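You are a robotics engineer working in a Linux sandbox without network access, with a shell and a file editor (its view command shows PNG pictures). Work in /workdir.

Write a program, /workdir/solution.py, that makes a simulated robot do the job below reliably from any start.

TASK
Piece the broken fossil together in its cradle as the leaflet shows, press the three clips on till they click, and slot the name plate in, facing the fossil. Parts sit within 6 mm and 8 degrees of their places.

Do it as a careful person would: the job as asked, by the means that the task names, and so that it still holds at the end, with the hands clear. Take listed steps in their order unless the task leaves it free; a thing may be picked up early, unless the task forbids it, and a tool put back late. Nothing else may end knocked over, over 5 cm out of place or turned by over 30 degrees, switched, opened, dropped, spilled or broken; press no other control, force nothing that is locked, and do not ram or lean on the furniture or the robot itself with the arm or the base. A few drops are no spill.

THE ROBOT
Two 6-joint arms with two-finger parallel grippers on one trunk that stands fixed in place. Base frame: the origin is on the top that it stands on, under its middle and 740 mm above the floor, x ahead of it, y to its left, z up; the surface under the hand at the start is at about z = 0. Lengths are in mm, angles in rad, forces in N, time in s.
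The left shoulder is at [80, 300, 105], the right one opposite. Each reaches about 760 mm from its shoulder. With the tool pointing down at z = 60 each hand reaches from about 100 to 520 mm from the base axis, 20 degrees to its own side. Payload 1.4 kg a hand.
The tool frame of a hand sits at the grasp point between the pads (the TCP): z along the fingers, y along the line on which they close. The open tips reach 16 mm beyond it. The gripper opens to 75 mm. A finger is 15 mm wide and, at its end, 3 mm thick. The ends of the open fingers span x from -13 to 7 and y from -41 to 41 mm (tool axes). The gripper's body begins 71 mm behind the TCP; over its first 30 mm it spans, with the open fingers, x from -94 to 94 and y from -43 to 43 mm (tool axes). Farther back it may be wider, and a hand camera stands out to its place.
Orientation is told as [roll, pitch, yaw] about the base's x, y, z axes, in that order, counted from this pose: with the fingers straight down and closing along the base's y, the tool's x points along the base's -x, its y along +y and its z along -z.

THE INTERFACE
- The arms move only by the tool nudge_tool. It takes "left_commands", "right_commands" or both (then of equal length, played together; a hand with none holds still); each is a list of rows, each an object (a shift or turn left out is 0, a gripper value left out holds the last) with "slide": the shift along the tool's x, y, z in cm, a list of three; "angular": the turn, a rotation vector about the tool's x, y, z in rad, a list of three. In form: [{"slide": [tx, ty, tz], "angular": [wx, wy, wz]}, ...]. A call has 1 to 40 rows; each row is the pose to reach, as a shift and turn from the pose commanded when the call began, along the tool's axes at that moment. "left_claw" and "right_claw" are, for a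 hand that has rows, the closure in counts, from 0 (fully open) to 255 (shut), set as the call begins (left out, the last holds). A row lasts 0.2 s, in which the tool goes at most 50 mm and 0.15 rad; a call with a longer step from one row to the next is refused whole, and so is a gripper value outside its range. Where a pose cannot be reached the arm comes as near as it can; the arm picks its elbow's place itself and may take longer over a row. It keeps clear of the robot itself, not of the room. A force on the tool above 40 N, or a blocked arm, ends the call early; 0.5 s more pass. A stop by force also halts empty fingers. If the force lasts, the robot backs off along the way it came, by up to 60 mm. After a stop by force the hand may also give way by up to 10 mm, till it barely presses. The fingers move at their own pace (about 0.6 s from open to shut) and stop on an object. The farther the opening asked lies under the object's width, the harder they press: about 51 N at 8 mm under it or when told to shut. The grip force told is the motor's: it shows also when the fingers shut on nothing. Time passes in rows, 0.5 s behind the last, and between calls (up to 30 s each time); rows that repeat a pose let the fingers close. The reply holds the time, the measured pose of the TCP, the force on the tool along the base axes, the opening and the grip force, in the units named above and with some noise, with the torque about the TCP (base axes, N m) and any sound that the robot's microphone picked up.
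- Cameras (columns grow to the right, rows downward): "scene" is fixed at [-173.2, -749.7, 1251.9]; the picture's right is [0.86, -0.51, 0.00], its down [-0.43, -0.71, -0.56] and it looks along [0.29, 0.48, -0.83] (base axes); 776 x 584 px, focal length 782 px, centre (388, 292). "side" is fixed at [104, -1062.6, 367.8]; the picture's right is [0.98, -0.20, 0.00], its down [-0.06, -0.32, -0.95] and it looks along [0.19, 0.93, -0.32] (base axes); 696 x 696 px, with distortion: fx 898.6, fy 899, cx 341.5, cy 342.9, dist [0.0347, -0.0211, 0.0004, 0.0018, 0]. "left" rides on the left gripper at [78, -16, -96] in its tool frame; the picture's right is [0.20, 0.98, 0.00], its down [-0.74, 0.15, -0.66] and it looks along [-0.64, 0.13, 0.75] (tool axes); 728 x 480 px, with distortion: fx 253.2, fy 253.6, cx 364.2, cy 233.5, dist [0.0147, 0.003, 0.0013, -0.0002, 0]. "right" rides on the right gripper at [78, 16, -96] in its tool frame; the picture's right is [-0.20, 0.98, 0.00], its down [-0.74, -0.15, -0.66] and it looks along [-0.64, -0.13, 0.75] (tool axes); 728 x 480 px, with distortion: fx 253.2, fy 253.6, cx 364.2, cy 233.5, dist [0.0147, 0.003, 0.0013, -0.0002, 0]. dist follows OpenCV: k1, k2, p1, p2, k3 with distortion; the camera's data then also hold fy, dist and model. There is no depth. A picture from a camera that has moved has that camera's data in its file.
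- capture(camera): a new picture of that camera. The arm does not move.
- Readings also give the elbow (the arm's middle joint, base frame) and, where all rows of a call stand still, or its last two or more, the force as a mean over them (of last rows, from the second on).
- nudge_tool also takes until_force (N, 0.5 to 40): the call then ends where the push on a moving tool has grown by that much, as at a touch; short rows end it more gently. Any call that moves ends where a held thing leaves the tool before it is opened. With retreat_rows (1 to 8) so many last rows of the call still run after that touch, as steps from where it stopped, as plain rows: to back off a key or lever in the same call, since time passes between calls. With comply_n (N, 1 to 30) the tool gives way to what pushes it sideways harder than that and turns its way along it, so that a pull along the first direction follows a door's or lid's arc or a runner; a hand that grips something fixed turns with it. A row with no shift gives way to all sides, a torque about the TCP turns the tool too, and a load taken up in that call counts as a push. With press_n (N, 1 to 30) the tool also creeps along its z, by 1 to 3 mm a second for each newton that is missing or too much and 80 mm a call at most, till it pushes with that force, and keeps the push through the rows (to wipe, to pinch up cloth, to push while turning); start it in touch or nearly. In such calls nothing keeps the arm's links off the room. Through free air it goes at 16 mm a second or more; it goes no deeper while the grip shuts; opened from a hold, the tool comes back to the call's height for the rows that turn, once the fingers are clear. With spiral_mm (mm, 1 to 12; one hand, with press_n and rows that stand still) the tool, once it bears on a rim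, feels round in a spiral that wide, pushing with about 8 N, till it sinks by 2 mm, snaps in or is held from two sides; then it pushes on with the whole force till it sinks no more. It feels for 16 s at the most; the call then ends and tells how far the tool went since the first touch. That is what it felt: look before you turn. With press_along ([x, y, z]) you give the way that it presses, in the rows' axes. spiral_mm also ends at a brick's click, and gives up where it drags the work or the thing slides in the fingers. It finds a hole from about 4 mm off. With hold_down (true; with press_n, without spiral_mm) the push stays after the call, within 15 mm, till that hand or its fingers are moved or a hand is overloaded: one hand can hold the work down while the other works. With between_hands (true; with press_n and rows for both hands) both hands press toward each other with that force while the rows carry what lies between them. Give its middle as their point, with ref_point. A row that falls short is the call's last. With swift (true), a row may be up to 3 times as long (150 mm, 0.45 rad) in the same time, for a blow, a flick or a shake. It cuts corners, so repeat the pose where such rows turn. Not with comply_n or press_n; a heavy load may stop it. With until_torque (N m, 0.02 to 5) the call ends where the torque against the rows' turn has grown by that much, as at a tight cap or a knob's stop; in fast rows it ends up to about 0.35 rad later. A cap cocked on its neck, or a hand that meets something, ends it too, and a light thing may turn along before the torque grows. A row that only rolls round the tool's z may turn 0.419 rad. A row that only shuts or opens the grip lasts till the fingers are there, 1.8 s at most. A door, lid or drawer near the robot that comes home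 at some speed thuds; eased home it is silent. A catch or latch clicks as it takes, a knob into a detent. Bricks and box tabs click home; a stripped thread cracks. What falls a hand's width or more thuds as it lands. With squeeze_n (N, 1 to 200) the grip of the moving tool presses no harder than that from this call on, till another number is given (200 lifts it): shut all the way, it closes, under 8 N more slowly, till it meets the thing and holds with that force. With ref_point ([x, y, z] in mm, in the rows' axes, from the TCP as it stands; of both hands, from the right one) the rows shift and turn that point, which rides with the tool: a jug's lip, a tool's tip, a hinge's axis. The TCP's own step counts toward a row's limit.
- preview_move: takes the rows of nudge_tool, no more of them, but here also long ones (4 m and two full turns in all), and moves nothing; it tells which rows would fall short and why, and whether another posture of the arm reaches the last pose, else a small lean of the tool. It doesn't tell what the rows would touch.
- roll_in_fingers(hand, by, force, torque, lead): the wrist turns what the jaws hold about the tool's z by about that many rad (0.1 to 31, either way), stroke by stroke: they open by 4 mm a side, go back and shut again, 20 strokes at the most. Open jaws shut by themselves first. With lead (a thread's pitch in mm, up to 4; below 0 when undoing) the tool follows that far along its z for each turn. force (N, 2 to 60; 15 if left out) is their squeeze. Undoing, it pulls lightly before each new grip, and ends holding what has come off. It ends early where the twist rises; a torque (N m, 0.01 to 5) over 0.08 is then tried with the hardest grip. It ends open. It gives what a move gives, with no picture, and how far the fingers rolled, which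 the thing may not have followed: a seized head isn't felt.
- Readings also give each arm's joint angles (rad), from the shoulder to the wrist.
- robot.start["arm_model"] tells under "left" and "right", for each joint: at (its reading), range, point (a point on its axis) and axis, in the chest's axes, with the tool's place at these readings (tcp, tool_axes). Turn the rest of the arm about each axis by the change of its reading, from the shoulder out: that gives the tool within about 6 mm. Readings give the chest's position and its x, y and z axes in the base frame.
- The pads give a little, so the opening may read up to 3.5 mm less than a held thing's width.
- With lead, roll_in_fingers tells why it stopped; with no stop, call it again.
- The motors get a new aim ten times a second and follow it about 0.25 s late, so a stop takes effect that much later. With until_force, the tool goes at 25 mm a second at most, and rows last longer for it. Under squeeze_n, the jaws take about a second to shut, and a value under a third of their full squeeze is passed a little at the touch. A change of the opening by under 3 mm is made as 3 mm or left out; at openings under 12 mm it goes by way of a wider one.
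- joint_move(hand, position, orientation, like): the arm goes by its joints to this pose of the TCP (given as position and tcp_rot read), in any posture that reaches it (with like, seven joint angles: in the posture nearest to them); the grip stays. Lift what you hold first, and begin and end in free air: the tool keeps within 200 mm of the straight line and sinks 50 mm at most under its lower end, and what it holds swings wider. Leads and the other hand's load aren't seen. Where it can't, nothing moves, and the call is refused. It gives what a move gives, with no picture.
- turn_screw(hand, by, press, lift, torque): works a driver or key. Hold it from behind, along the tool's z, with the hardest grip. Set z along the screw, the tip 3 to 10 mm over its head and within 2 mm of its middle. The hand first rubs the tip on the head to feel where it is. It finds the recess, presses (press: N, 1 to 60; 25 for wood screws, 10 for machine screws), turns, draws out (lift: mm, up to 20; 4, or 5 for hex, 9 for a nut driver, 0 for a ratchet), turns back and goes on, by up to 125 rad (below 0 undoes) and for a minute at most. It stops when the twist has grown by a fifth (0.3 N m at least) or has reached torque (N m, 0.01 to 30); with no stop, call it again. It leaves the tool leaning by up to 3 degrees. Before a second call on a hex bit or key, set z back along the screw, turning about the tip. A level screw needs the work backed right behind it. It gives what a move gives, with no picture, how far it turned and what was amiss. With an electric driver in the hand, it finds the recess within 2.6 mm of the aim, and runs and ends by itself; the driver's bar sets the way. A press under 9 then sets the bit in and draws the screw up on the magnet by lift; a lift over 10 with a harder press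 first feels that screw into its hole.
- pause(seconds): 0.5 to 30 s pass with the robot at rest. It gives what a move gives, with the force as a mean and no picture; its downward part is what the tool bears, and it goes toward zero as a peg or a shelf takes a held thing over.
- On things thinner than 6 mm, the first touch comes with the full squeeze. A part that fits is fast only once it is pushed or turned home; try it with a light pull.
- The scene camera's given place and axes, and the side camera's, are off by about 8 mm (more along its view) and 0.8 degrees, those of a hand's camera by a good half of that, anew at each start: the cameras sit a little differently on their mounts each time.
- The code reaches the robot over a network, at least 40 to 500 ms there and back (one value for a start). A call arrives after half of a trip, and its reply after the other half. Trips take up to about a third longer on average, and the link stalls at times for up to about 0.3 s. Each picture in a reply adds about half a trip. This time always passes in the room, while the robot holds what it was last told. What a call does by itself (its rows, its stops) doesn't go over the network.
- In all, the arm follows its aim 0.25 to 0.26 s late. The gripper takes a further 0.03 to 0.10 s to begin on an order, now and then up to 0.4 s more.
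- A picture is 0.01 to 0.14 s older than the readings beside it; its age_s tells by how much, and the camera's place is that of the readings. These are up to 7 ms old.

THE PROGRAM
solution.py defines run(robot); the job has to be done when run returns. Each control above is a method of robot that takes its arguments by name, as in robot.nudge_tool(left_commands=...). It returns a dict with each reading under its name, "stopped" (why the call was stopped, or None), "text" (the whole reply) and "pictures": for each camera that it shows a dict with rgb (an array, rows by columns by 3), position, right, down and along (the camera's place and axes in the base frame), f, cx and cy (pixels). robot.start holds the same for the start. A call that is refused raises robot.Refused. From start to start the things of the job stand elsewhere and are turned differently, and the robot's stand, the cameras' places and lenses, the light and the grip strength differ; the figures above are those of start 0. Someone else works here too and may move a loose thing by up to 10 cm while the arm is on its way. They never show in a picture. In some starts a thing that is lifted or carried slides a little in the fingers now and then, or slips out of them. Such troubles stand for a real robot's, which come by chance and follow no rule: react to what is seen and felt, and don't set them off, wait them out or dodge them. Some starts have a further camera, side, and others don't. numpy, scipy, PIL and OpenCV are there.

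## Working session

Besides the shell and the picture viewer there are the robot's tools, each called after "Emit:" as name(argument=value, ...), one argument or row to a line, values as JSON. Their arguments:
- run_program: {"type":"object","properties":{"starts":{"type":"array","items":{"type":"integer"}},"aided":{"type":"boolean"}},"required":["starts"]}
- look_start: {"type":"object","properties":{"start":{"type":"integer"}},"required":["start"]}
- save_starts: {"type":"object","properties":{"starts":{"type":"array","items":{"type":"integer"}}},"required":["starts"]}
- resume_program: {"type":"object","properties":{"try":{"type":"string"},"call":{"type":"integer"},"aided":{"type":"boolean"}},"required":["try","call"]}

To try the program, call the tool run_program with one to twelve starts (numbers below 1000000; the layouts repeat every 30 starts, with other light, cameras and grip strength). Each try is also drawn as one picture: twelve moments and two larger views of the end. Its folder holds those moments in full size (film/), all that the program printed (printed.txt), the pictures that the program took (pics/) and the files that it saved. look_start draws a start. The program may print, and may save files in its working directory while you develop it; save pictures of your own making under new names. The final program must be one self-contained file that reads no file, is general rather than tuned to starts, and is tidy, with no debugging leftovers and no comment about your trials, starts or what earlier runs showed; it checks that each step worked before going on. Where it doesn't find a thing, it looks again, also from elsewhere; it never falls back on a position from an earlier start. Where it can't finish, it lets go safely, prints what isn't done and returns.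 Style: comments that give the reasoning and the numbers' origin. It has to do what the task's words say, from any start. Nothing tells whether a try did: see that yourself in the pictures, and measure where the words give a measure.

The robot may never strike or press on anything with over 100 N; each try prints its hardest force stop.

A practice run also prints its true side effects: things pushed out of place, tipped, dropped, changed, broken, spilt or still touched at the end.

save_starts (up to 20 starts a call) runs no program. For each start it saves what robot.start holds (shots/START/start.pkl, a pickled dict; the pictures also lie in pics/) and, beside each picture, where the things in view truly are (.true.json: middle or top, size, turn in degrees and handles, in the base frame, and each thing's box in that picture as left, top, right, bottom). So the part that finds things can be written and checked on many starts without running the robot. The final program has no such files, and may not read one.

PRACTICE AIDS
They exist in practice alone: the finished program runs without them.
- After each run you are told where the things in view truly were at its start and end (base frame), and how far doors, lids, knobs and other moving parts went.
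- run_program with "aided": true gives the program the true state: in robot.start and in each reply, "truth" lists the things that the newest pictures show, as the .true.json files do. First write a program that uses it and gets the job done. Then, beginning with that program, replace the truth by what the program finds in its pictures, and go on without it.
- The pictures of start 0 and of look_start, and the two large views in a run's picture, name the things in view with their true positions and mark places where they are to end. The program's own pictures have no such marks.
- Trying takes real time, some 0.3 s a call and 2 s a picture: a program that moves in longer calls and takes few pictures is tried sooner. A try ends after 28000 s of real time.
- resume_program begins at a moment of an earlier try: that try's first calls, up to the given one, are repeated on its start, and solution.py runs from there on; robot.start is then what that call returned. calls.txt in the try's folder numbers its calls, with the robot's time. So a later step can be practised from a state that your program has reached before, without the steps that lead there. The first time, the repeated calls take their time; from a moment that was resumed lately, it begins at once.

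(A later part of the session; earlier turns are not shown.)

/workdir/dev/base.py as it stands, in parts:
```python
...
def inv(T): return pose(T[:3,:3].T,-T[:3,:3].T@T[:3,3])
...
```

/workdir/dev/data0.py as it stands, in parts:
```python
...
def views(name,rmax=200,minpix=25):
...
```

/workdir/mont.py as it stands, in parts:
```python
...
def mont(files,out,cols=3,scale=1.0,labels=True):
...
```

```bash
cd /workdir; cat dev/edge1.py; cat dev/cr0.py; cat dev/am0.py; cat dev/am1.py; cat dev/data0.py; cat dev/ex2.py
```

```text
from cam0 import *
from scipy.optimize import least_squares
WOOD=(165,110,65);FELT=(125,45,48);BRASS=(200,150,45);TABLE=(140,138,128);BOARD=(190,168,125);STEEL=(48,44,42);BLACK=(28,26,26)
def solid(bottom,top,colour,shade=.55,round_=False,faces=None):
    b=np.array(bottom,float);t=np.array(top,float);n=len(b);V=np.r_[b,t];c=V.mean(0)
    F=[list(range(n)),list(range(n,2*n))]+[[i,(i+1)%n,n+(i+1)%n,n+i] for i in range(n)]
    N=[]
    for f in F:
        p=V[f]-V[f].mean(0);v=np.cross(p,np.roll(p,-1,0)).sum(0);v/=np.linalg.norm(v)
        N.append(v if v@(V[f].mean(0)-c)>0 else -v)
    N=np.array(N);D=np.array([N[k]@V[f].mean(0) for k,f in enumerate(F)])
    col=np.outer(shade+(1-shade)*np.clip(N[:,2],0,1),colour)
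    for k,v in (faces or {}).items(): col[k]=v
    E=[]
    for i in range(n):
        j=(i+1)%n;E+=[(i,j,0,2+i,0),(n+i,n+j,1,2+i,0),(i,n+i,2+i,2+(i-1)%n,round_)]
    return V,N,D,col,np.array(E,int)
def slab(poly,z0,z1,colour,**kw):
    p=np.array(poly,float);return solid(np.c_[p,np.full(len(p),z0)],np.c_[p,np.full(len(p),z1)],colour,**kw)
def box(x0,x1,y0,y1,z0,z1,colour,**kw): return slab([(x0,y0),(x1,y0),(x1,y1),(x0,y1)],z0,z1,colour,**kw)
def cyl(x,y,r,z0,z1,colour,n=12,**kw):
    a=np.arange(n)*2*np.pi/n;return slab(np.c_[x+r*np.cos(a),y+r*np.sin(a)],z0,z1,colour,round_=True,**kw)
class Shape:
    def __init__(s,solids,step,counts=None):
        s.V=np.concatenate([k[0] for k in solids]);s.N=np.concatenate([k[1] for k in solids]);s.D=np.concatenate([k[2] for k in solids]);s.col=np.concatenate([k[3] for k in solids])
        s.first=np.cumsum([0]+[len(k[1]) for k in solids])[:-1];v0=np.cumsum([0]+[len(k[0]) for k in solids])
        s.owner=np.concatenate([[i]*len(k[1]) for i,k in enumerate(solids)])
        E=np.concatenate([k[4]+[v,v,f,f,0] for k,v,f in zip(solids,v0,s.first)])
        A=s.V[E[:,0]];d=s.V[E[:,1]]-A;L=np.linalg.norm(d,axis=1)
        s.counts=np.maximum(1,(L/step).astype(int)) if counts is None else counts
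        e=np.repeat(np.arange(len(E)),s.counts);t=np.concatenate([(np.arange(n)+.5)/n for n in s.counts])
        s.P=A[e]+d[e]*t[:,None];s.tan=(d/L[:,None])[e];s.fa=E[e,2];s.fb=E[e,3];s.round=E[e,4]>0;s.edge=e
    def cast(s,eye,d):
        den=(d@s.N.T).astype(np.float32);den[abs(den)<1e-7]=1e-7;t=(s.D-s.N@eye).astype(np.float32)/den
        en=np.where(den<0,t,np.float32(0));lo=np.maximum.reduceat(en,s.first,1);hi=np.minimum.reduceat(np.where(den>0,t,np.float32(1e6)),s.first,1)
        lo=np.where((lo<hi)&(lo>0),lo,np.inf);k=lo.argmin(1)
        return lo.min(1),np.where(s.owner==k[:,None],en,-1).argmax(1)
def gripmask(h):
    m=np.zeros((480,728),np.uint8)
    P=np.array([(291,200),(303,210),(318,338),(365,345),(372,362),(468,358),(428,178),(445,178),(470,220),(570,278),(600,315),(555,410),(520,480),(200,480),(160,380),(195,305),(260,250)])
    if h=='left': P=np.c_[728-P[:,0],P[:,1]]
    cv2.fillPoly(m,[P],1);return cv2.dilate(m,np.ones((15,15)))>0
def outline(cam,sh,T,others=(),mask=None,ground=TABLE):
    eye=inv(T)[:3,3];front=sh.N@eye>sh.D;a=front[sh.fa];b=front[sh.fb];Pc=app(T,sh.P)
    i=np.where(np.where(sh.round,a!=b,a|b)&(Pc[:,2]>20)&(np.hypot(Pc[:,0],Pc[:,1])<2*Pc[:,2]))[0]
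    uv=cam.pix(Pc[i]);H,W=cam.rgb.shape[:2];k=(uv[:,0]>3)&(uv[:,0]<W-4)&(uv[:,1]>3)&(uv[:,1]<H-4)
    if mask is not None: k[k]=~mask[uv[k,1].astype(int),uv[k,0].astype(int)]
    i=i[k];uv=uv[k];Pc=Pc[i]
    if not len(i): return i,uv,uv,Pc
    tc=sh.tan[i]@T[:3,:3].T;m=np.cross(Pc,tc);m/=np.linalg.norm(m,axis=1)[:,None]
    t=cam.pix(Pc+.1*tc)-uv;t/=np.linalg.norm(t,axis=1)[:,None]+1e-9;n=np.c_[-t[:,1],t[:,0]]
    n*=np.sign(((cam.pix(Pc+.1*m)-uv)*n).sum(1))[:,None]
    e=m*Pc[:,2:]*(.6/cam.f);d=np.r_[Pc+e,Pc-e]
    dep,face=sh.cast(eye,d@T[:3,:3]);col=np.where(np.isfinite(dep)[:,None],sh.col[face],ground)
    own=np.isfinite(dep)&((face==np.tile(sh.fa[i],2))|(face==np.tile(sh.fb[i],2))|(np.tile((a!=b)[i],2)&(sh.owner[face]==np.tile(sh.owner[sh.fa[i]],2))))
    for o,To in others:
        d2,f2=o.cast(inv(To)[:3,3],d@To[:3,:3]);k=d2<dep;dep[k]=d2[k];col[k]=o.col[f2[k]];own[k]=False
    N=len(i);con=(col[:N]-col[N:])/(col[:N]+col[N:])
    k=(own[:N]|own[N:])&((own|(dep>.985)).reshape(2,N).all(0))&(np.linalg.norm(con,axis=1)>.12)
    return i[k],uv[k],n[k],con[k]
def search(img,uv,nrm,con,R):
    s=np.arange(-R-1.5,R+1.51,.5);tan=np.c_[-nrm[:,1],nrm[:,0]];prof=0
    for w in(-1.2,0,1.2):
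        q=(uv[:,None]+s[None,:,None]*nrm[:,None]+w*tan[:,None]).astype(np.float32)
        prof=prof+cv2.remap(img,q[...,0],q[...,1],cv2.INTER_LINEAR,borderMode=cv2.BORDER_REPLICATE)/3
    g=(prof[:,3:]-prof[:,:-3])/(prof.mean(1)[:,None]+10);s=(s[3:]+s[:-3])/2
    # colour counts more than brightness, which shadows also change
    w=con+2*(con-con.mean(1)[:,None]);w=w+2*(w-w.mean(1)[:,None]);g=np.einsum('nsc,nc->ns',g,w)/np.sqrt((w*con).sum(1))[:,None]
    pk=(g[:,1:-1]>=g[:,:-2])&(g[:,1:-1]>g[:,2:])&(g[:,1:-1]>0)
    sc=np.where(pk,g[:,1:-1]*np.exp(-.5*(s[1:-1]/(R*.8))**2),0);k=sc.argmax(1)+1;i=np.arange(len(k))
    a,b,c=g[i,k-1],g[i,k],g[i,k+1]
    return s[k]+.25*(a-c)/np.minimum(a-2*b+c,-1e-9),np.where(sc.max(1)>0,b,0)
def measure(cam,sh,T,R,others=(),mask=None,ground=TABLE,thr=.08):
    if not hasattr(cam,'img'): cam.img=cv2.GaussianBlur(cam.rgb.astype(np.float32),(0,0),.6)
    i,uv,n,con=outline(cam,sh,T,others,mask,ground)
    if not len(i): return i,uv,n
    o,g=search(cam.img,uv,n,con,R);k=g>thr
    return i[k],(uv+o[:,None]*n)[k],n[k]
def delta(x): return pose(rotmat(x[:3]),x[3:6])
def draw(cam,sh,T,k=2,im=None,col=(0,255,0),**kw):
    if im is None: im=cv2.resize(cam.rgb[:,:,::-1],None,fx=k,fy=k,interpolation=cv2.INTER_CUBIC)
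    for u in outline(cam,sh,T,**kw)[1]: cv2.circle(im,tuple(np.round((u+.5)*k-.5).astype(int).tolist()),0 if k<3 else 1,col,-1)
    return im
def bundle(build,p,names,cams,Ts,Rs,step,masks,prior=1.,tprior=None,free_from=0,verbose=True,**kw):
    counts=Shape(build(p),step).counts;T0=list(Ts)
    for it,R in enumerate(Rs):
        nm=names if it>=free_from else []
        sh=Shape(build(p),step,counts);M=[measure(c,sh,T,R,mask=m,**kw) for c,T,m in zip(cams,Ts,masks)]
        dP=np.array([(Shape(build({**p,n:p[n]+.01}),step,counts).P-sh.P)*100 for n in nm]).reshape(len(nm),len(sh.P),3)
        K=len(nm);H=np.zeros((K+6*len(cams),)*2);g=np.zeros(len(H));H[:K,:K]+=np.eye(K)*prior;res=[]
        for j,(c,T,(i,uv,n)) in enumerate(zip(cams,Ts,M)):
            Pc=app(T,sh.P[i]);u=c.pix(Pc);r=((u-uv)*n).sum(1);res.append(r)
            G=np.stack([((c.pix(Pc+.01*T[:3,a])-u)*n).sum(1)*100 for a in range(3)],1)
            J=np.c_[np.einsum('knc,nc->nk',dP[:,i],G),np.cross(sh.P[i],G),G];w=1/(1+(r/(R/4))**2)
            ix=np.r_[np.arange(K),K+6*j+np.arange(6)];H[np.ix_(ix,ix)]+=J.T@(J*w[:,None]);g[ix]+=J.T@(w*r)
            ix=ix[K:];H[ix,ix]+=[30]*3+[.01]*3
            if tprior is not None:
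                E=inv(T0[j])@T;H[ix,ix]+=tprior;g[ix]+=tprior*np.r_[rotvec(E[:3,:3]),E[:3,3]]
        x=-np.linalg.solve(H,g)
        for n,v in zip(nm,x): p[n]+=v
        Ts=[T@delta(e) for T,e in zip(Ts,x[K:].reshape(-1,6))]
    if verbose: print(np.median(abs(np.concatenate(res))).round(2),sum(map(len,res)),{k:round(float(v),2) for k,v in p.items()})
    return p,Ts
def bundle2(build,p,names,obs,Ts,priors,Rs,step,prior=1.,free_from=0,**kw):
    """obs: dict(cam,key,t (index into Ts),pre (camera<-frame, fixed),mask, c (optional index of a camera correction)); priors: 6 weights for each T"""
    keys=sorted(set(o['key'] for o in obs));counts={k:Shape(build(p,k),step).counts for k in keys};T0=list(Ts)
    for it,R in enumerate(Rs):
        nm=names if it>=free_from else [];K=len(nm)
        SH={k:Shape(build(p,k),step,counts[k]) for k in keys}
        DP={k:np.array([(Shape(build({**p,n:p[n]+.01},k),step,counts[k]).P-SH[k].P)*100 for n in nm]).reshape(K,len(SH[k].P),3) for k in keys}
        H=np.zeros((K+6*len(Ts),)*2);g=np.zeros(len(H));H[:K,:K]+=np.eye(K)*prior;res=[]
        for o in obs:
            c=o['cam'];sh=SH[o['key']];j=o['t'];T=o.get('pre',np.eye(4))@Ts[j]
            i,uv,n=measure(c,sh,T,R,mask=o['mask'],**kw)
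            if 'sel' in o: k=o['sel'](sh.P[i]);i,uv,n=i[k],uv[k],n[k]
            Pc=app(T,sh.P[i]);u=c.pix(Pc);r=((u-uv)*n).sum(1);res.append(r);o['res']=r
            G=np.stack([((c.pix(Pc+.01*T[:3,a])-u)*n).sum(1)*100 for a in range(3)],1)
            J=np.c_[np.einsum('knc,nc->nk',DP[o['key']][:,i],G),np.cross(sh.P[i],G),G];w=1/(1+(r/(R/3))**2)
            ix=np.r_[np.arange(K),K+6*j+np.arange(6)];H[np.ix_(ix,ix)]+=J.T@(J*w[:,None]);g[ix]+=J.T@(w*r)
        for j,T in enumerate(Ts):
            ix=K+6*j+np.arange(6);E=inv(T0[j])@T;W=priors[j] if np.ndim(priors[j])==2 else np.diag(priors[j]);H[np.ix_(ix,ix)]+=W;g[ix]+=W@np.r_[rotvec(E[:3,:3]),E[:3,3]]
        x=-np.linalg.solve(H,g)
        for n,v in zip(nm,x): p[n]+=v
        Ts=[T@delta(e) for T,e in zip(Ts,x[K:].reshape(-1,6))]
    print(np.median(abs(np.concatenate(res))).round(2),sum(map(len,res)),{k:round(float(v),2) for k,v in p.items()})
    return p,Ts
def skew(v): return np.array([[0,-v[2],v[1]],[v[2],0,-v[0]],[-v[1],v[0],0]])
def adj(T): R=T[:3,:3];return np.block([[R,np.zeros((3,3))],[skew(T[:3,3])@R,R]])
from edge1 import *
def rect4(x,y,z): return [(-x,-y,z),(x,-y,z),(x,y,z),(-x,y,z)]
def cradle(p):
    p=type('p',(),p);y0=p.y0
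    S=[box(-p.X,p.X,-p.Y,p.Y,0,p.zd-p.bv,WOOD,shade=.8),solid(rect4(p.X,p.Y,p.zd-p.bv),rect4(p.X-p.bv,p.Y-p.bv,p.zd),WOOD,shade=.8)]
    S.append(slab([(p.xa+p.fe,y0-p.wa+p.fi),(p.xb-p.fe,y0-p.wb+p.fi),(p.xb-p.fe,y0+p.wb-p.fi),(p.xa+p.fe,y0+p.wa-p.fi)],p.zd,p.zd+.3,FELT))
    for s in(1,-1): S.append(slab([(p.xa,y0+s*p.wa),(p.xb,y0+s*p.wb),(p.xb,y0+s*(p.wb+p.rw)),(p.xa,y0+s*(p.wa+p.rw))],p.zd,p.zr,WOOD))
    S.append(box(p.xa-p.re,p.xa,y0-p.wa-p.rw,y0+p.wa+p.rw,p.zd,p.ze,WOOD));S.append(box(p.xb,p.xb+p.re,y0-p.wb-p.rw,y0+p.wb+p.rw,p.zd,p.ze,WOOD))
    for x in(p.s0,p.s1,p.s2):
        for s in(1,-1): S.append(cyl(x,y0+s*p.sy,p.sr,p.zd,p.sz,(130,80,20),shade=.9,faces={1:(220,180,80)}))
    for s in(1,-1):
        S.append(box(p.lx-p.ll,p.lx+p.ll,p.ly+s*p.lw,p.ly+s*p.low,p.zd,p.lz,WOOD));S.append(box(p.lx+s*p.ll,p.lx+s*p.lol,p.ly-p.low,p.ly+p.low,p.zd,p.lz,WOOD))
    return S
from cr0 import *
def Tread(pc): h=pc['h'];return pose(rpy(pc['r'][h+'_tcp_rot']),pc['r'][h+'_position'])
def axes(h,a):
    R=rz(a[0]);b=np.array([60,300*SIDE[h],105.]);p0=b+R@[20,0,0];y=R[:,1]
    R=R@ry(a[1]);p1=p0+R@[0,0,UP];R=R@ry(a[2]);p2=p1+R@[FX,0,FZ];R=R@ry(a[3]);p3=p2+R@[0,0,-WR];x=R[:,0];R=R@rx(a[4])
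    return np.array([b,p0,p1,p2,p3,p3]),np.array([[0,0,1],y,y,y,x,R[:,2]])
def grav(h,a):
    P,A=axes(h,a);T=fk(h,a)
    com=[((P[1]+P[2])/2,1.4,1),((P[2]+P[3])/2,1.0,2),((P[3]+P[4])/2,.45,3),(P[4],.35,4),(app(T,[-35,0,-105]),.8,5)]
    return np.array([sum(np.cross(c-P[j],[0,0,-9.81*m])@A[j] for c,m,l in com if l>=j)/1000 for j in range(6)])
def camtrue(pc,x):
    h=pc['h'];a=canon(h,pc['r'][h+'_joint angles']);g=grav(h,a);Tr=Tread(pc);M=inv(Tr)@Cam(pc['pic']).T
    da=x[:6]+x[12:18]*g+x[18:24]*np.tanh(g/np.array([1,.3,.3,.1,.05,.02]))+x[30:36]*a
    return delta(x[24:30])@fk(h,a+da)@inv(fk(h,a))@Tr@M@delta(x[6:12])
def terr(A,B): E=inv(A)@B;return np.r_[rotvec(E[:3,:3]),E[:3,3]]
def armfit(pcs,Tw,sig,x0=None):
    def f(x): return np.r_[np.concatenate([terr(camtrue(pc,x*sig),T)/[.004,.004,.004,.7,.7,.7] for pc,T in zip(pcs,Tw)]),x*.5]
    r=least_squares(f,np.zeros(len(sig)) if x0 is None else x0/sig,loss='soft_l1',max_nfev=12);return r.x*sig,r.fun[:6*len(pcs)].reshape(-1,6)*[.004*57.3,.004*57.3,.004*57.3,.7,.7,.7]
from am0 import *
def prep(pc):
    h=pc['h'];a=canon(h,pc['r'][h+'_joint angles']);return h,a,grav(h,a),inv(fk(h,a))@Cam(pc['pic']).T
def model(pp,x):
    h,a,g,M=pp;da=x[:6]+x[12:18]*g+x[18:24]*np.tanh(g/np.array([1,.3,.3,.1,.05,.02]))
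    T=fk(h,a+da)@M@delta(x[6:12]);T=delta(x[24:30])@T;return T
def jac(pp,x):
    h,a,g,M=pp;T=model(pp,x);P,A=axes(h,a+x[:6]);R=T[:3,:3];Jq=np.c_[A@R,np.cross(A,T[:3,3]-P)@R].T;E=np.eye(3)
    return T,np.c_[Jq,np.eye(6),Jq*g,Jq*np.tanh(g/np.array([1,.3,.3,.1,.05,.02])),np.c_[E@R,np.cross(E,T[:3,3])@R].T,np.c_[0*E,E@R].T]
from am1 import *
X=pickle.load(open('armx.pkl','rb'))
def views(name,rmax=200,minpix=25):
    for r,key in(('005_start0','006_start0'),('006_start0',)*2,('006_start17',)*2,('006_start6',)*2):
        d=pickle.load(open(f'runs/{r}/log.pkl','rb'))
        for pc in d['pics']:
            if pc['tag'] in('finger','leaflet'): continue
            Tw=model(prep(pc),X[key,pc['h']]);c=Cam(pc['pic']);m=gripmask(pc['h'])
            for t in d['start']['truth']:
                if t['name']!=name: continue
                Pc=app(inv(Tw),t['centre'])
                if Pc[2]<40 or np.hypot(*Pc[:2])>1.3*Pc[2] or np.linalg.norm(Pc)>rmax: continue
                u=c.pix(Pc).astype(int)
                if minpix<u[0]<728-minpix and minpix<u[1]<480-minpix and not m[u[1]-minpix:u[1]+minpix,u[0]-minpix:u[0]+minpix].any(): yield c,Tw,t,m
HP=np.array([(x,y,16) for x in(-13,7) for y in(-41,41)]+[(x,y,z) for x in(-94,94) for y in(-43,43) for z in(-71,-110)]+[(-100,0,-200)],float)
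def run(robot):
    b=Bot(robot);rng=np.random.default_rng(1)
    th=robot.start['truth']
    cr=[t for t in th if t['name']=='fossil cradle'][0]
    C=pose(rz(np.radians(cr['yaw'])),[cr['centre'][0],cr['centre'][1],0])
    def ok(T):
        P=HP@T[:3,:3].T+T[:3,3]
        return P[:,2].min()>45 and (P[:,0]-0.45*P[:,2]).max()<440 and np.hypot(P[:,0]-60,P[:,1]).min()>130
    for h in('right','left'):
        cand=[]
        while len(cand)<34:
            P=(C@[rng.uniform(-140,140),rng.uniform(-20,20),25,1])[:3];az=np.arctan2(P[1]-300*SIDE[h],P[0]-60)
            R=rz(az)@ry(rng.uniform(-.8,.1))@rx(rng.uniform(-.6,.6))@rz(rng.uniform(-1.9,1.9))@DOWN
            u=np.array([rng.uniform(-.8,-.2),rng.uniform(-.3,.3),1]);u/=np.linalg.norm(u)
            T=pose(R,P-R@(np.array([78,0,-96])+u*rng.uniform(120,220)))
            if ik(h,T,.03) is not None and ok(T): cand.append(T)
        cand.sort(key=lambda T:ik(h,T)[5])
        for T in cand:
            # by way of a raised pose when the joint path dips
            a=ik(h,b.cmd[h]);c=ik(h,T)
            if not all((HP@fk(h,a+(c-a)*k)[:3,:3].T+fk(h,a+(c-a)*k)[:3,3])[:,2].min()>(42 if k>0 else 0) for k in np.linspace(0,1,12)): continue
            b.jmove(h,T);b.snap(h,'cradle')
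        T=b.cmd[h].copy();T[2,3]+=25
        if ik(h,T) is not None: b.line(h,T)
        b.jmove(h,pose(rz(SIDE[h]*.8)@DOWN,[250,SIDE[h]*500,120]))
        for c in(0,85,170,255):
            b.send(h,[b.cmd[h]]*3,claw=c);b.snap(h,'finger')
        b.send(h,[b.cmd[h]]*3,claw=0)
    b.save()
```

View /workdir/start0/pics/000_scene.png

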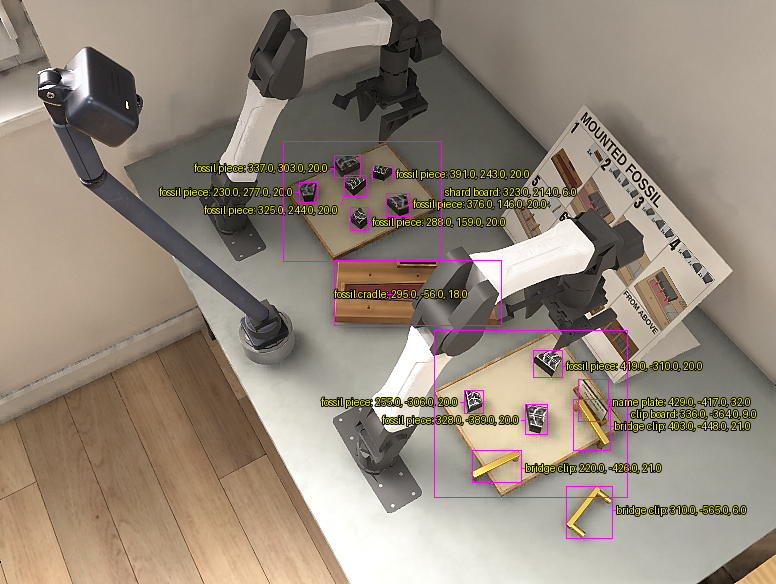

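View /workdir/start0/pics/000_right.png

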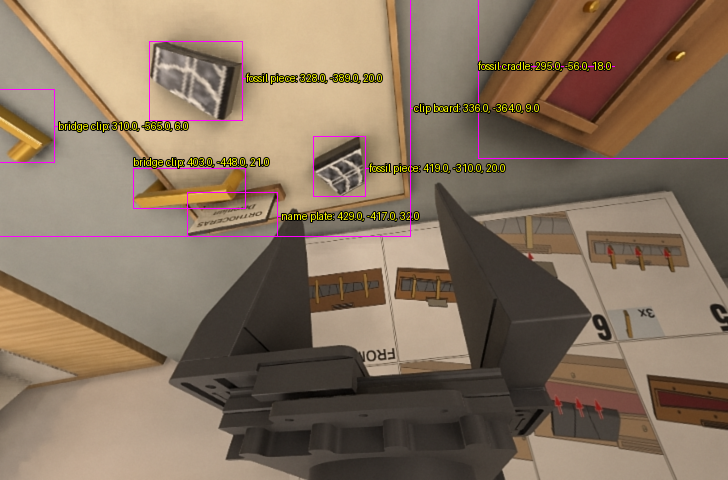

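```bash
cd /workdir; cat tab.py; cat tab2.py; cat t6.py; cat t15.py; cat t16.py; cat mont.py zoom.py; cat dev/ex1.py; python -c "
import json;d=json.load(open('shots/0/pics/000_scene.true.json'));print(json.dumps(d)[:1500])"
```

```text
import json,glob,pickle,os
for s in range(30):
    th={}
    for f in sorted(glob.glob(f'shots/{s}/pics/*.true.json')):
        for t in json.load(open(f))['things']:
            th[(t['name'],tuple(t['centre']))]=t
    d=pickle.load(open(f'shots/{s}/start.pkl','rb'))
    sc=d['pictures']['scene']
    print('==',s,list(d['pictures']),sc['position'],sc['f'],sc['rgb'].shape,d['pictures']['left']['rgb'].shape,d['pictures']['left']['f'],d['pictures']['right']['f'])
    n=0
    for t in th.values():
        if t['name']=='fossil piece': n+=1;continue
        print('  ',t['name'],t['centre'],t['yaw'],t['tilt'],t['foot_top_z'],end=';')
    print(' pieces',n)
import json,glob,pickle,os
for s in range(30):
    th={}
    for f in sorted(glob.glob(f'shots/{s}/pics/*.true.json')):
        for t in json.load(open(f))['things']:
            th[(t['name'],tuple(t['centre']))]=t
    print('==',s,end=' ')
    for t in th.values():
        if t['name']=='fossil piece': print('%dx%d@%d,%d%s'%(t['size'][0],t['size'][1],t['centre'][0],t['centre'][1],'' if t['centre'][2]==20 and t['tilt']==0 else '(z%d t%d)'%(t['centre'][2],t['tilt'])),end=' ')
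        elif t['name'] not in ('bridge clip','name plate','fossil cradle','clip board','shard board'): print(t)
    print([t['size'] for t in th.values() if t['name'] in('fossil cradle',)])
import sys;sys.path.insert(0,'dev')
from cr0 import *
from mont import mont
p,_=pickle.load(open('cr3.pkl','rb'));p.update(re=5,zr=31,xa=-141)
sh=Shape(cradle(p),3)
def coarse(c,T,mask):
    r=c.rgb.astype(np.float32)+4
    red=np.clip((np.log(r[...,0]/r[...,1])-.55)/.2,0,1)*np.clip((np.log(r[...,2]/r[...,1])+.3)/.15,0,1);wood=np.clip((np.log(r[...,0]/r[...,2])-.4)/.2,0,1)*(1-red)
    f=np.dstack([red*2-1,wood*2-1]);f[mask]=0
    X,Y=np.meshgrid(np.arange(-180,181,2.),np.arange(-90,91,2.));inb=(abs(X)<158)&(abs(Y)<66);fe=(abs(X)<140)&(abs(Y+8)<18.5+X*.045)
    tp=np.dstack([np.where(fe,3,-1)*inb,np.where(inb&~fe,1,-1)]).astype(np.float32)
    X,Y=np.meshgrid(np.arange(-220,221,2.),np.arange(-130,131,2.));best=(-1e9,)
    for a in np.radians(np.arange(-8,8.1,1)):
        Pc=app(T@pose(rz(a)),np.dstack([X,Y,X*0+26]));uv=c.pix(Pc).astype(np.float32);uv[(Pc[...,2]<5)|(np.hypot(Pc[...,0],Pc[...,1])>2*Pc[...,2])]=-10
        m=cv2.matchTemplate(cv2.remap(f,uv[...,0],uv[...,1],1),tp,cv2.TM_CCORR);j,i=np.unravel_index(m.argmax(),m.shape)
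        if m.max()>best[0]: best=(m.max(),T@pose(rz(a))@pose(None,[i*2-40,j*2-40,0]))
    return best[1]
out=[]
for run,cp in(('006_start0',(295,-56,-32)),('006_start6',(315,-97,177)),('006_start17',(258,-39,-43))):
    d=pickle.load(open(f'runs/{run}/log.pkl','rb'));C=pose(rz(np.radians(cp[2])),[cp[0],cp[1],0])
    for k,pc in enumerate(d['pics']):
        if pc['tag']!='cradle': continue
        c=Cam(pc['pic']);m=gripmask(pc['h']);T=coarse(c,inv(c.T)@C,m)
        _,(T,)=bundle(cradle,p,[],[c],[T],[14,14,10,10,8,6,5,4,3,3,2,2],3,[m],verbose=False)
        n=len(outline(c,sh,T,mask=m)[0]);i,uv,nn=measure(c,sh,T,3,mask=m);r=((c.pix(app(T,sh.P[i]))-uv)*nn).sum(1)
        out.append(dict(run=run,k=k,h=pc['h'],T=T,C=C,q=(abs(r)<.8).sum()/n,n=n));del c.img
pickle.dump(out,open('crfits.pkl','wb'))
print(np.array([o['q'] for o in out]).round(2))
import sys;sys.path.insert(0,'dev')
from am1 import *
from mont import mont
X=pickle.load(open('armx.pkl','rb'))
def fingers(p,w):
    S=[]
    for s in(1,-1):
        sec=[[(p['xa%d'%k],s*(w/2+p['yi%d'%k]),p['z%d'%k]),(p['xa%d'%k],s*(w/2+p['yo%d'%k]),p['z%d'%k]),(p['xb%d'%k],s*(w/2+p['yo%d'%k]),p['z%d'%k]),(p['xb%d'%k],s*(w/2+p['yi%d'%k]),p['z%d'%k])] for k in range(4)]
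        S+=[solid(a,b,STEEL,shade=1) for a,b in zip(sec,sec[1:])]
    return S
p=dict(z0=13,xa0=7.5,xb0=2,yi0=0,yo0=1.5,z1=11,xa1=7.5,xb1=-4,yi1=0,yo1=2,z2=-12,xa2=8,xb2=-20,yi2=.8,yo2=6,z3=-52,xa3=8,xb3=-50,yi3=2.5,yo3=23)
obs=[];Ts=[];pri=[];mask=np.zeros((480,728),bool);mask[300:]=1
for s in range(30):
    d=pickle.load(open(f'shots/{s}/start.pkl','rb'))
    for h in SIDE:
        c=Cam(d['pictures'][h]);M=inv(pose(rpy(d[h+'_tcp_rot']),d[h+'_position']))@c.T
        obs.append(dict(cam=c,key=75,t=len(Ts),mask=mask,h=h));Ts.append(inv(M));A=adj(inv(M));pri.append(A.T@np.diag(1/np.array([.005]*3+[2.5,2.5,5])**2)@A)
for h in SIDE:
    MM=np.array([inv(T) for T,o in zip(Ts,obs) if o['h']==h]);print(MM.mean(0).round(4).tolist(),MM.std(0)[:3,3])
N=len(Ts)
for r in('006_start0','006_start17','006_start6'):
    d=pickle.load(open(f'runs/{r}/log.pkl','rb'))
    for h in SIDE:
        M=np.mean([inv(T) for T,o in zip(Ts[:N],obs) if o['h']==h],0)@delta(X[r,h][6:12])
        for pc in d['pics']:
            if pc['h']==h and (pc['tag']=='finger' and pc['r'][h+'_width']>5): obs.append(dict(cam=Cam(pc['pic']),key=round(pc['r'][h+'_width']/25)*25,t=len(Ts),mask=mask,h=h))
        Ts.append(inv(M));A=adj(inv(M));pri.append(A.T@np.diag(1/np.array([.002]*3+[1,1,1])**2)@A)
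T0=list(Ts)
p,Ts=bundle2(fingers,p,[k for k in p if k not in('z3',)],obs,Ts,pri,[12]*4+[8]*4+[5]*4+[3]*5+[2]*6,1.5,free_from=2,prior=5)
E=np.array([terr(inv(a),inv(b)) for a,b in zip(T0,Ts)])*([57.3]*3+[1]*3)
print(E[:N].mean(0),E[:N].std(0));print(E[N:]);print(np.sort([np.mean(abs(o['res'])<.7) for o in obs]).round(2)[::5])
pickle.dump((p,Ts),open('fi.pkl','wb'))
mont([draw(o['cam'],Shape(fingers(p,o['key']),1),Ts[o['t']],4,mask=mask)[650:1200,900:2050] for o in (obs[1],obs[-1])],'v/a.png',1,1)
import sys;sys.path.insert(0,'dev')
from data0 import *
from mont import mont
W=[26,28,31,34,37,40,43,45,48];LB=[38,37,40,36,44,37,45,37,34]
def cx(p,k): return -140+sum(p['l%d'%j] for j in range(k))+p['l%d'%k]/2+(k+.5)*(280-sum(p['l%d'%j] for j in range(9)))/9
CX={}
def piece(p,k):
    K=13/280;w=17.5+p['dw']+K*CX[k];ends=[];dome=lambda f:p['top']-p['c']*f*f
    fs=[p['f4'],p['f3'],p['f2']/10,p['f1']/10];fs=[f/20 for f in fs]
    half=[(1,0),(1,p['hs'])]+[(f,dome(f)) for f in fs];sec=half+[(-f,z) for f,z in half[::-1]]
    for s,t in((-1,p['a%d'%k]/57.3),(1,p['a%d'%(k+1)]/57.3)):
        x0=s*p['l%d'%k]/2;e=[]
        for f,z in sec:
            y=f*(w+K*x0)/(1-f*K*t);e.append((x0+y*t,y,z))
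        ends.append(e)
    Wh=(195,190,182);Gr=(78,76,80)
    return [solid(*ends,(40,37,34),shade=1,faces=dict(zip(range(4,11),(Wh,Gr,Wh,Gr,Wh,Gr,Wh))))]
q=pickle.load(open('pi.pkl','rb'))[0] if len(sys.argv)<2 else None
p=dict(dw=0,top=22,c=3.5,hs=14,f4=17.6,f3=15.8,f2=30,f1=12,a9=0)
for k in range(9): p.update({'l%d'%k:q['l%d'%k],'a%d'%k:q['a%d'%k] if k==0 else (q['a%d'%k]+q['b%d'%(k-1)])/2})
p['a0']=0
for k in range(9): CX[k]=cx(p,k)
obs=[];Ts=[];pri=[];TT=[]
for c,Tw,t,m in views('fossil piece',215):
    if t['tilt']: continue
    k=W.index(t['size'][1]);V=Shape(piece(p,k),5).V;P=pose(rz(np.radians(t['yaw'])),t['centre'][:2]+[t['centre'][2]-11])@pose(None,[-(V[:,0].max()+V[:,0].min())/2,0,0])
    obs.append(dict(cam=c,key=k,t=len(Ts),mask=m));Ts.append(inv(Tw)@P);pri.append(.3/np.array([.004,.004,.02,2.5,2.5,.7])**2)
print(np.bincount([o['key'] for o in obs]))
names=[k for k in p if k not in('a0','a9')]
p,Ts=bundle2(piece,p,names,obs,Ts,pri,[10]*3+[6]*4+[4]*4+[3]*5+[2]*6,1.2,free_from=7,prior=2,ground=BOARD)
q=np.array([np.mean(abs(o['res'])<.7) for o in obs]);print(np.sort(q).round(2)[::8]);k=np.where(q>.65)[0]
obs=[{**obs[j],'t':i} for i,j in enumerate(k)];Ts=[Ts[j] for j in k]
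p,Ts=bundle2(piece,p,names,obs,Ts,pri,[3]*5+[2]*6,1.2,prior=2,ground=BOARD)
for k in range(9): print(np.ptp(Shape(piece(p,k),5).V,axis=0).round(1)[:2],end='')
print(sum(p['l%d'%k] for k in range(9)),[round(cx(p,k),1) for k in range(9)])
pickle.dump((p,Ts,CX),open('pi2.pkl','wb'))
acc=np.zeros((56*5,290*5));ws=acc+1e-6;Xg,Yg=np.meshgrid(np.arange(290*5)/5-145,28-np.arange(56*5)/5);F=Yg/(17.5+13/280*Xg)
for o,T in zip(obs,Ts):
    k=o['key'];e=inv(T)[:3,3]
    if e[2]/np.linalg.norm(e)<.75: continue
    x=Xg-cx(p,k);m=(abs(F)<.9)&(x-Yg*p['a%d'%k]/57.3>-p['l%d'%k]/2)&(x-Yg*p['a%d'%(k+1)]/57.3<p['l%d'%k]/2)
    uv=o['cam'].pix(app(T,np.dstack([x,Yg,p['top']-p['c']*F*F]))).astype(np.float32);g=cv2.remap(o['cam'].rgb[...,1].astype(np.float32),uv[...,0],uv[...,1],2);g/=np.percentile(g[m],95);acc+=g*m;ws+=m
tex=acc/ws;np.save('tex.npy',tex);im=cv2.cvtColor(np.clip(tex*220,0,255).astype(np.uint8),8)
for x in range(-140,141,10): cv2.line(im,((x+145)*5,0),((x+145)*5,6),(0,255,0));cv2.putText(im,str(x),((x+145)*5-12,18),0,.35,(0,255,0))
cv2.imwrite('v/a.png',im)
import cv2,numpy as np,sys
def mont(files,out,cols=3,scale=1.0,labels=True):
    ims=[]
    for f in files:
        im=cv2.imread(f) if isinstance(f,str) else f
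        if scale!=1: im=cv2.resize(im,None,fx=scale,fy=scale,interpolation=cv2.INTER_AREA if scale<1 else cv2.INTER_CUBIC)
        if labels and isinstance(f,str): cv2.putText(im,f[-28:],(3,12),0,0.4,(0,255,255),1)
        ims.append(im)
    h=max(i.shape[0] for i in ims);w=max(i.shape[1] for i in ims)
    rows=(len(ims)+cols-1)//cols
    M=np.zeros((rows*h,cols*w,3),np.uint8)
    for k,i in enumerate(ims):
        M[k//cols*h:k//cols*h+i.shape[0],k%cols*w:k%cols*w+i.shape[1]]=i
    cv2.imwrite(out,M)
if __name__=='__main__':
    mont(sys.argv[4:],sys.argv[1],int(sys.argv[2]),float(sys.argv[3]))
import cv2,numpy as np
def zoom(rgb,x0,y0,w,h,k,tag='',gain=1.0):
    im=rgb[y0:y0+h,x0:x0+w,::-1].astype(np.float32)*gain
    im=cv2.resize(np.clip(im,0,255).astype(np.uint8),None,fx=k,fy=k,interpolation=cv2.INTER_CUBIC)
    for x in range((x0+9)//10*10,x0+w,10):
        u=int((x-x0+.5)*k);cv2.line(im,(u,0),(u,6),(255,255,0),1)
        if x%20==0: cv2.putText(im,str(x),(u-12,18),0,0.4,(255,255,0),1)
    for y in range((y0+9)//10*10,y0+h,10):
        u=int((y-y0+.5)*k);cv2.line(im,(0,u),(6,u),(255,255,0),1)
        if y%20==0: cv2.putText(im,str(y),(8,u+4),0,0.4,(255,255,0),1)
    cv2.putText(im,tag,(im.shape[1]-60,im.shape[0]-6),0,0.6,(0,255,255),1)
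    return im
def run(robot):
    b=Bot(robot)
    th=robot.start['truth']; th=th['things'] if isinstance(th,dict) else th
    print(type(robot.start['truth']),len(th))
    cr=[t for t in th if t['name']=='fossil cradle'][0]
    C=pose(rz(np.radians(cr['yaw'])),[cr['centre'][0],cr['centre'][1],0])
    def view(h,P,yaw,z,off=35,pitch=0,tag='',zmin=0):
        az=np.arctan2(P[1]-300*SIDE[h],P[0]-60)
        for pt in (pitch,pitch-0.1,pitch-0.2,pitch-0.3,pitch-0.4):
            R=rz(az)@ry(pt)@rz(yaw)@DOWN
            k=(z-P[2])/-R[2,2]
            T=pose(R,np.array(P)-R@[off,0,k])
            if ik(h,T,0.03) is not None: break
        else: print('skip',tag);return
        b.jmove(h,T); b.snap(h,tag)
    def W(p): return (C@np.r_[p,1])[:3]
    h='right'
    for yaw in (-1.5,0,1.5):
        view(h,W([0,0,25]),yaw,120,tag='cradle')
    for yaw in (1.5,0,-1.5):
        for x in (-90,0,80):
            view(h,W([x,0,25]),yaw,75,off=30,tag='cradle')
    for t in th:
        if t['name'] in('fossil piece','bridge clip','name plate') and t['centre'][1]<0:
            for yaw in ((-1.5,0,1.5) if t['centre'][0]<400 else (-1.,0,1.)):
                view(h,t['centre'],yaw,75,off=30,tag=t['name']+str(t['size'][:2]))
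    b.jmove(h,pose(DOWN,[350,-350,120]))
    h='left'
    for t in th:
        if t['name']=='fossil piece' and t['centre'][1]>0:
            for yaw in (-1.5,0,1.5):
                view(h,t['centre'],yaw,55,off=25,tag=t['name']+str(t['size'][:2]))
    b.jmove(h,pose(rz(-0.7)@ry(-0.5)@DOWN,[370,50,150]));b.snap(h,'leaflet')
    b.jmove(h,pose(rz(-0.4)@ry(-0.9)@DOWN,[420,-20,150]));b.snap(h,'leaflet')
    b.save()
{"time_s": 0.0, "things": [{"name": "fossil cradle", "centre": [295.0, -56.0, 18.0], "size": [316.0, 132.0, 35.0], "yaw": -32.0, "tilt": 0, "foot_top_z": [0.0, 35.0], "box": [334, 260, 501, 325]}, {"name": "fossil piece", "centre": [391.0, 243.0, 20.0], "size": [38.0, 26.0, 22.0], "yaw": -50.0, "tilt": 0, "foot_top_z": [9.0, 31.0], "box": [372, 165, 392, 181]}, {"name": "fossil piece", "centre": [255.0, -306.0, 20.0], "size": [37.0, 28.0, 22.0], "yaw": -112.0, "tilt": 0, "foot_top_z": [9.0, 31.0], "box": [464, 390, 483, 413]}, {"name": "fossil piece", "centre": [325.0, 244.0, 20.0], "size": [40.0, 31.0, 22.0], "yaw": -165.0, "tilt": 0, "foot_top_z": [9.0, 31.0], "box": [344, 175, 366, 196]}, {"name": "fossil piece", "centre": [288.0, 159.0, 20.0], "size": [36.0, 34.0, 22.0], "yaw": 20.0, "tilt": 0, "foot_top_z": [9.0, 31.0], "box": [350, 207, 368, 230]}, {"name": "fossil piece", "centre": [419.0, -310.0, 20.0], "size": [44.0, 37.0, 22.0], "yaw": -74.0, "tilt": 0, "foot_top_z": [9.0, 31.0], "box": [533, 350, 562, 377]}, {"name": "fossil piece", "centre": [230.0, 277.0, 20.0], "size": [37.0, 40.0, 22.0], "yaw": -23.0, "tilt": 0, "foot_top_z": [9.0, 31.0], "box": [299, 182, 317, 202]}, {"name": "fossil piece", "centre": [376.0, 146.0, 20.0], "size": [45.0, 43.0, 22.0], "yaw": 170.0, "tilt": 0, "foot_top_z": [9.0, 31.0], "box": [386, 193, 409, 216]}, {"name": "fossil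 piece", "centre": [328.0, -389.0, 20.0], "size": [37.0, 45.0, 22.0], "yaw": -45.0, "tilt": 0, "foot_top_z": [9.0, 
```

```bash
cd /workdir; cat > t18.py <<'E'
import sys;sys.path.insert(0,'dev')
from data0 import *
from mont import mont
ims=[]
for name,n in(('bridge clip',12),('name plate',4)):
    V=list(views(name,230,40));print(len(V))
    V.sort(key=lambda v:np.linalg.norm(v[1][:3,3]-v[2]['centre']))
    for c,Tw,t,m in V[:n]:
        u=c.pix(app(inv(Tw),t['centre'])).astype(int);im=cv2.copyMakeBorder(c.rgb[:,:,::-1],100,100,100,100,0)[u[1]+10:u[1]+190,u[0]+10:u[0]+190]
        ims.append(cv2.resize(im,None,fx=2,fy=2,interpolation=2));print(t['centre'],t['size'],t['yaw'],t['tilt'],t['foot_top_z'])
mont(ims,'v/a.png',4)
E
python t18.py
```

```text
16
[202.0, -243.0, 21.0] [11.0, 87.0, 32.0] -149.0 7 [0.0, 42.0]
[403.0, -448.0, 21.0] [11.0, 87.0, 32.0] 177.0 7 [0.0, 42.0]
[220.0, -426.0, 21.0] [11.0, 87.0, 32.0] -96.0 7 [0.0, 42.0]
[220.0, -426.0, 21.0] [11.0, 87.0, 32.0] -96.0 7 [0.0, 42.0]
[403.0, -448.0, 21.0] [11.0, 87.0, 32.0] 177.0 7 [0.0, 42.0]
[403.0, -448.0, 21.0] [11.0, 87.0, 32.0] 177.0 7 [0.0, 42.0]
[403.0, -448.0, 21.0] [11.0, 87.0, 32.0] 177.0 7 [0.0, 42.0]
[220.0, -426.0, 21.0] [11.0, 87.0, 32.0] -96.0 7 [0.0, 42.0]
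[310.0, -565.0, 6.0] [11.0, 87.0, 32.0] 107.0 90 [0.0, 11.0]
[310.0, -565.0, 6.0] [11.0, 87.0, 32.0] 107.0 90 [0.0, 11.0]
[310.0, -565.0, 6.0] [11.0, 87.0, 32.0] 107.0 90 [0.0, 11.0]
[403.0, -448.0, 21.0] [11.0, 87.0, 32.0] 177.0 7 [0.0, 42.0]
8
[429.0, -417.0, 32.0] [70.0, 4.0, 46.0] -92.0 0 [9.0, 55.0]
[429.0, -417.0, 32.0] [70.0, 4.0, 46.0] -92.0 0 [9.0, 55.0]
[429.0, -417.0, 32.0] [70.0, 4.0, 46.0] -92.0 0 [9.0, 55.0]
[429.0, -417.0, 32.0] [70.0, 4.0, 46.0] -92.0 0 [9.0, 55.0]
```

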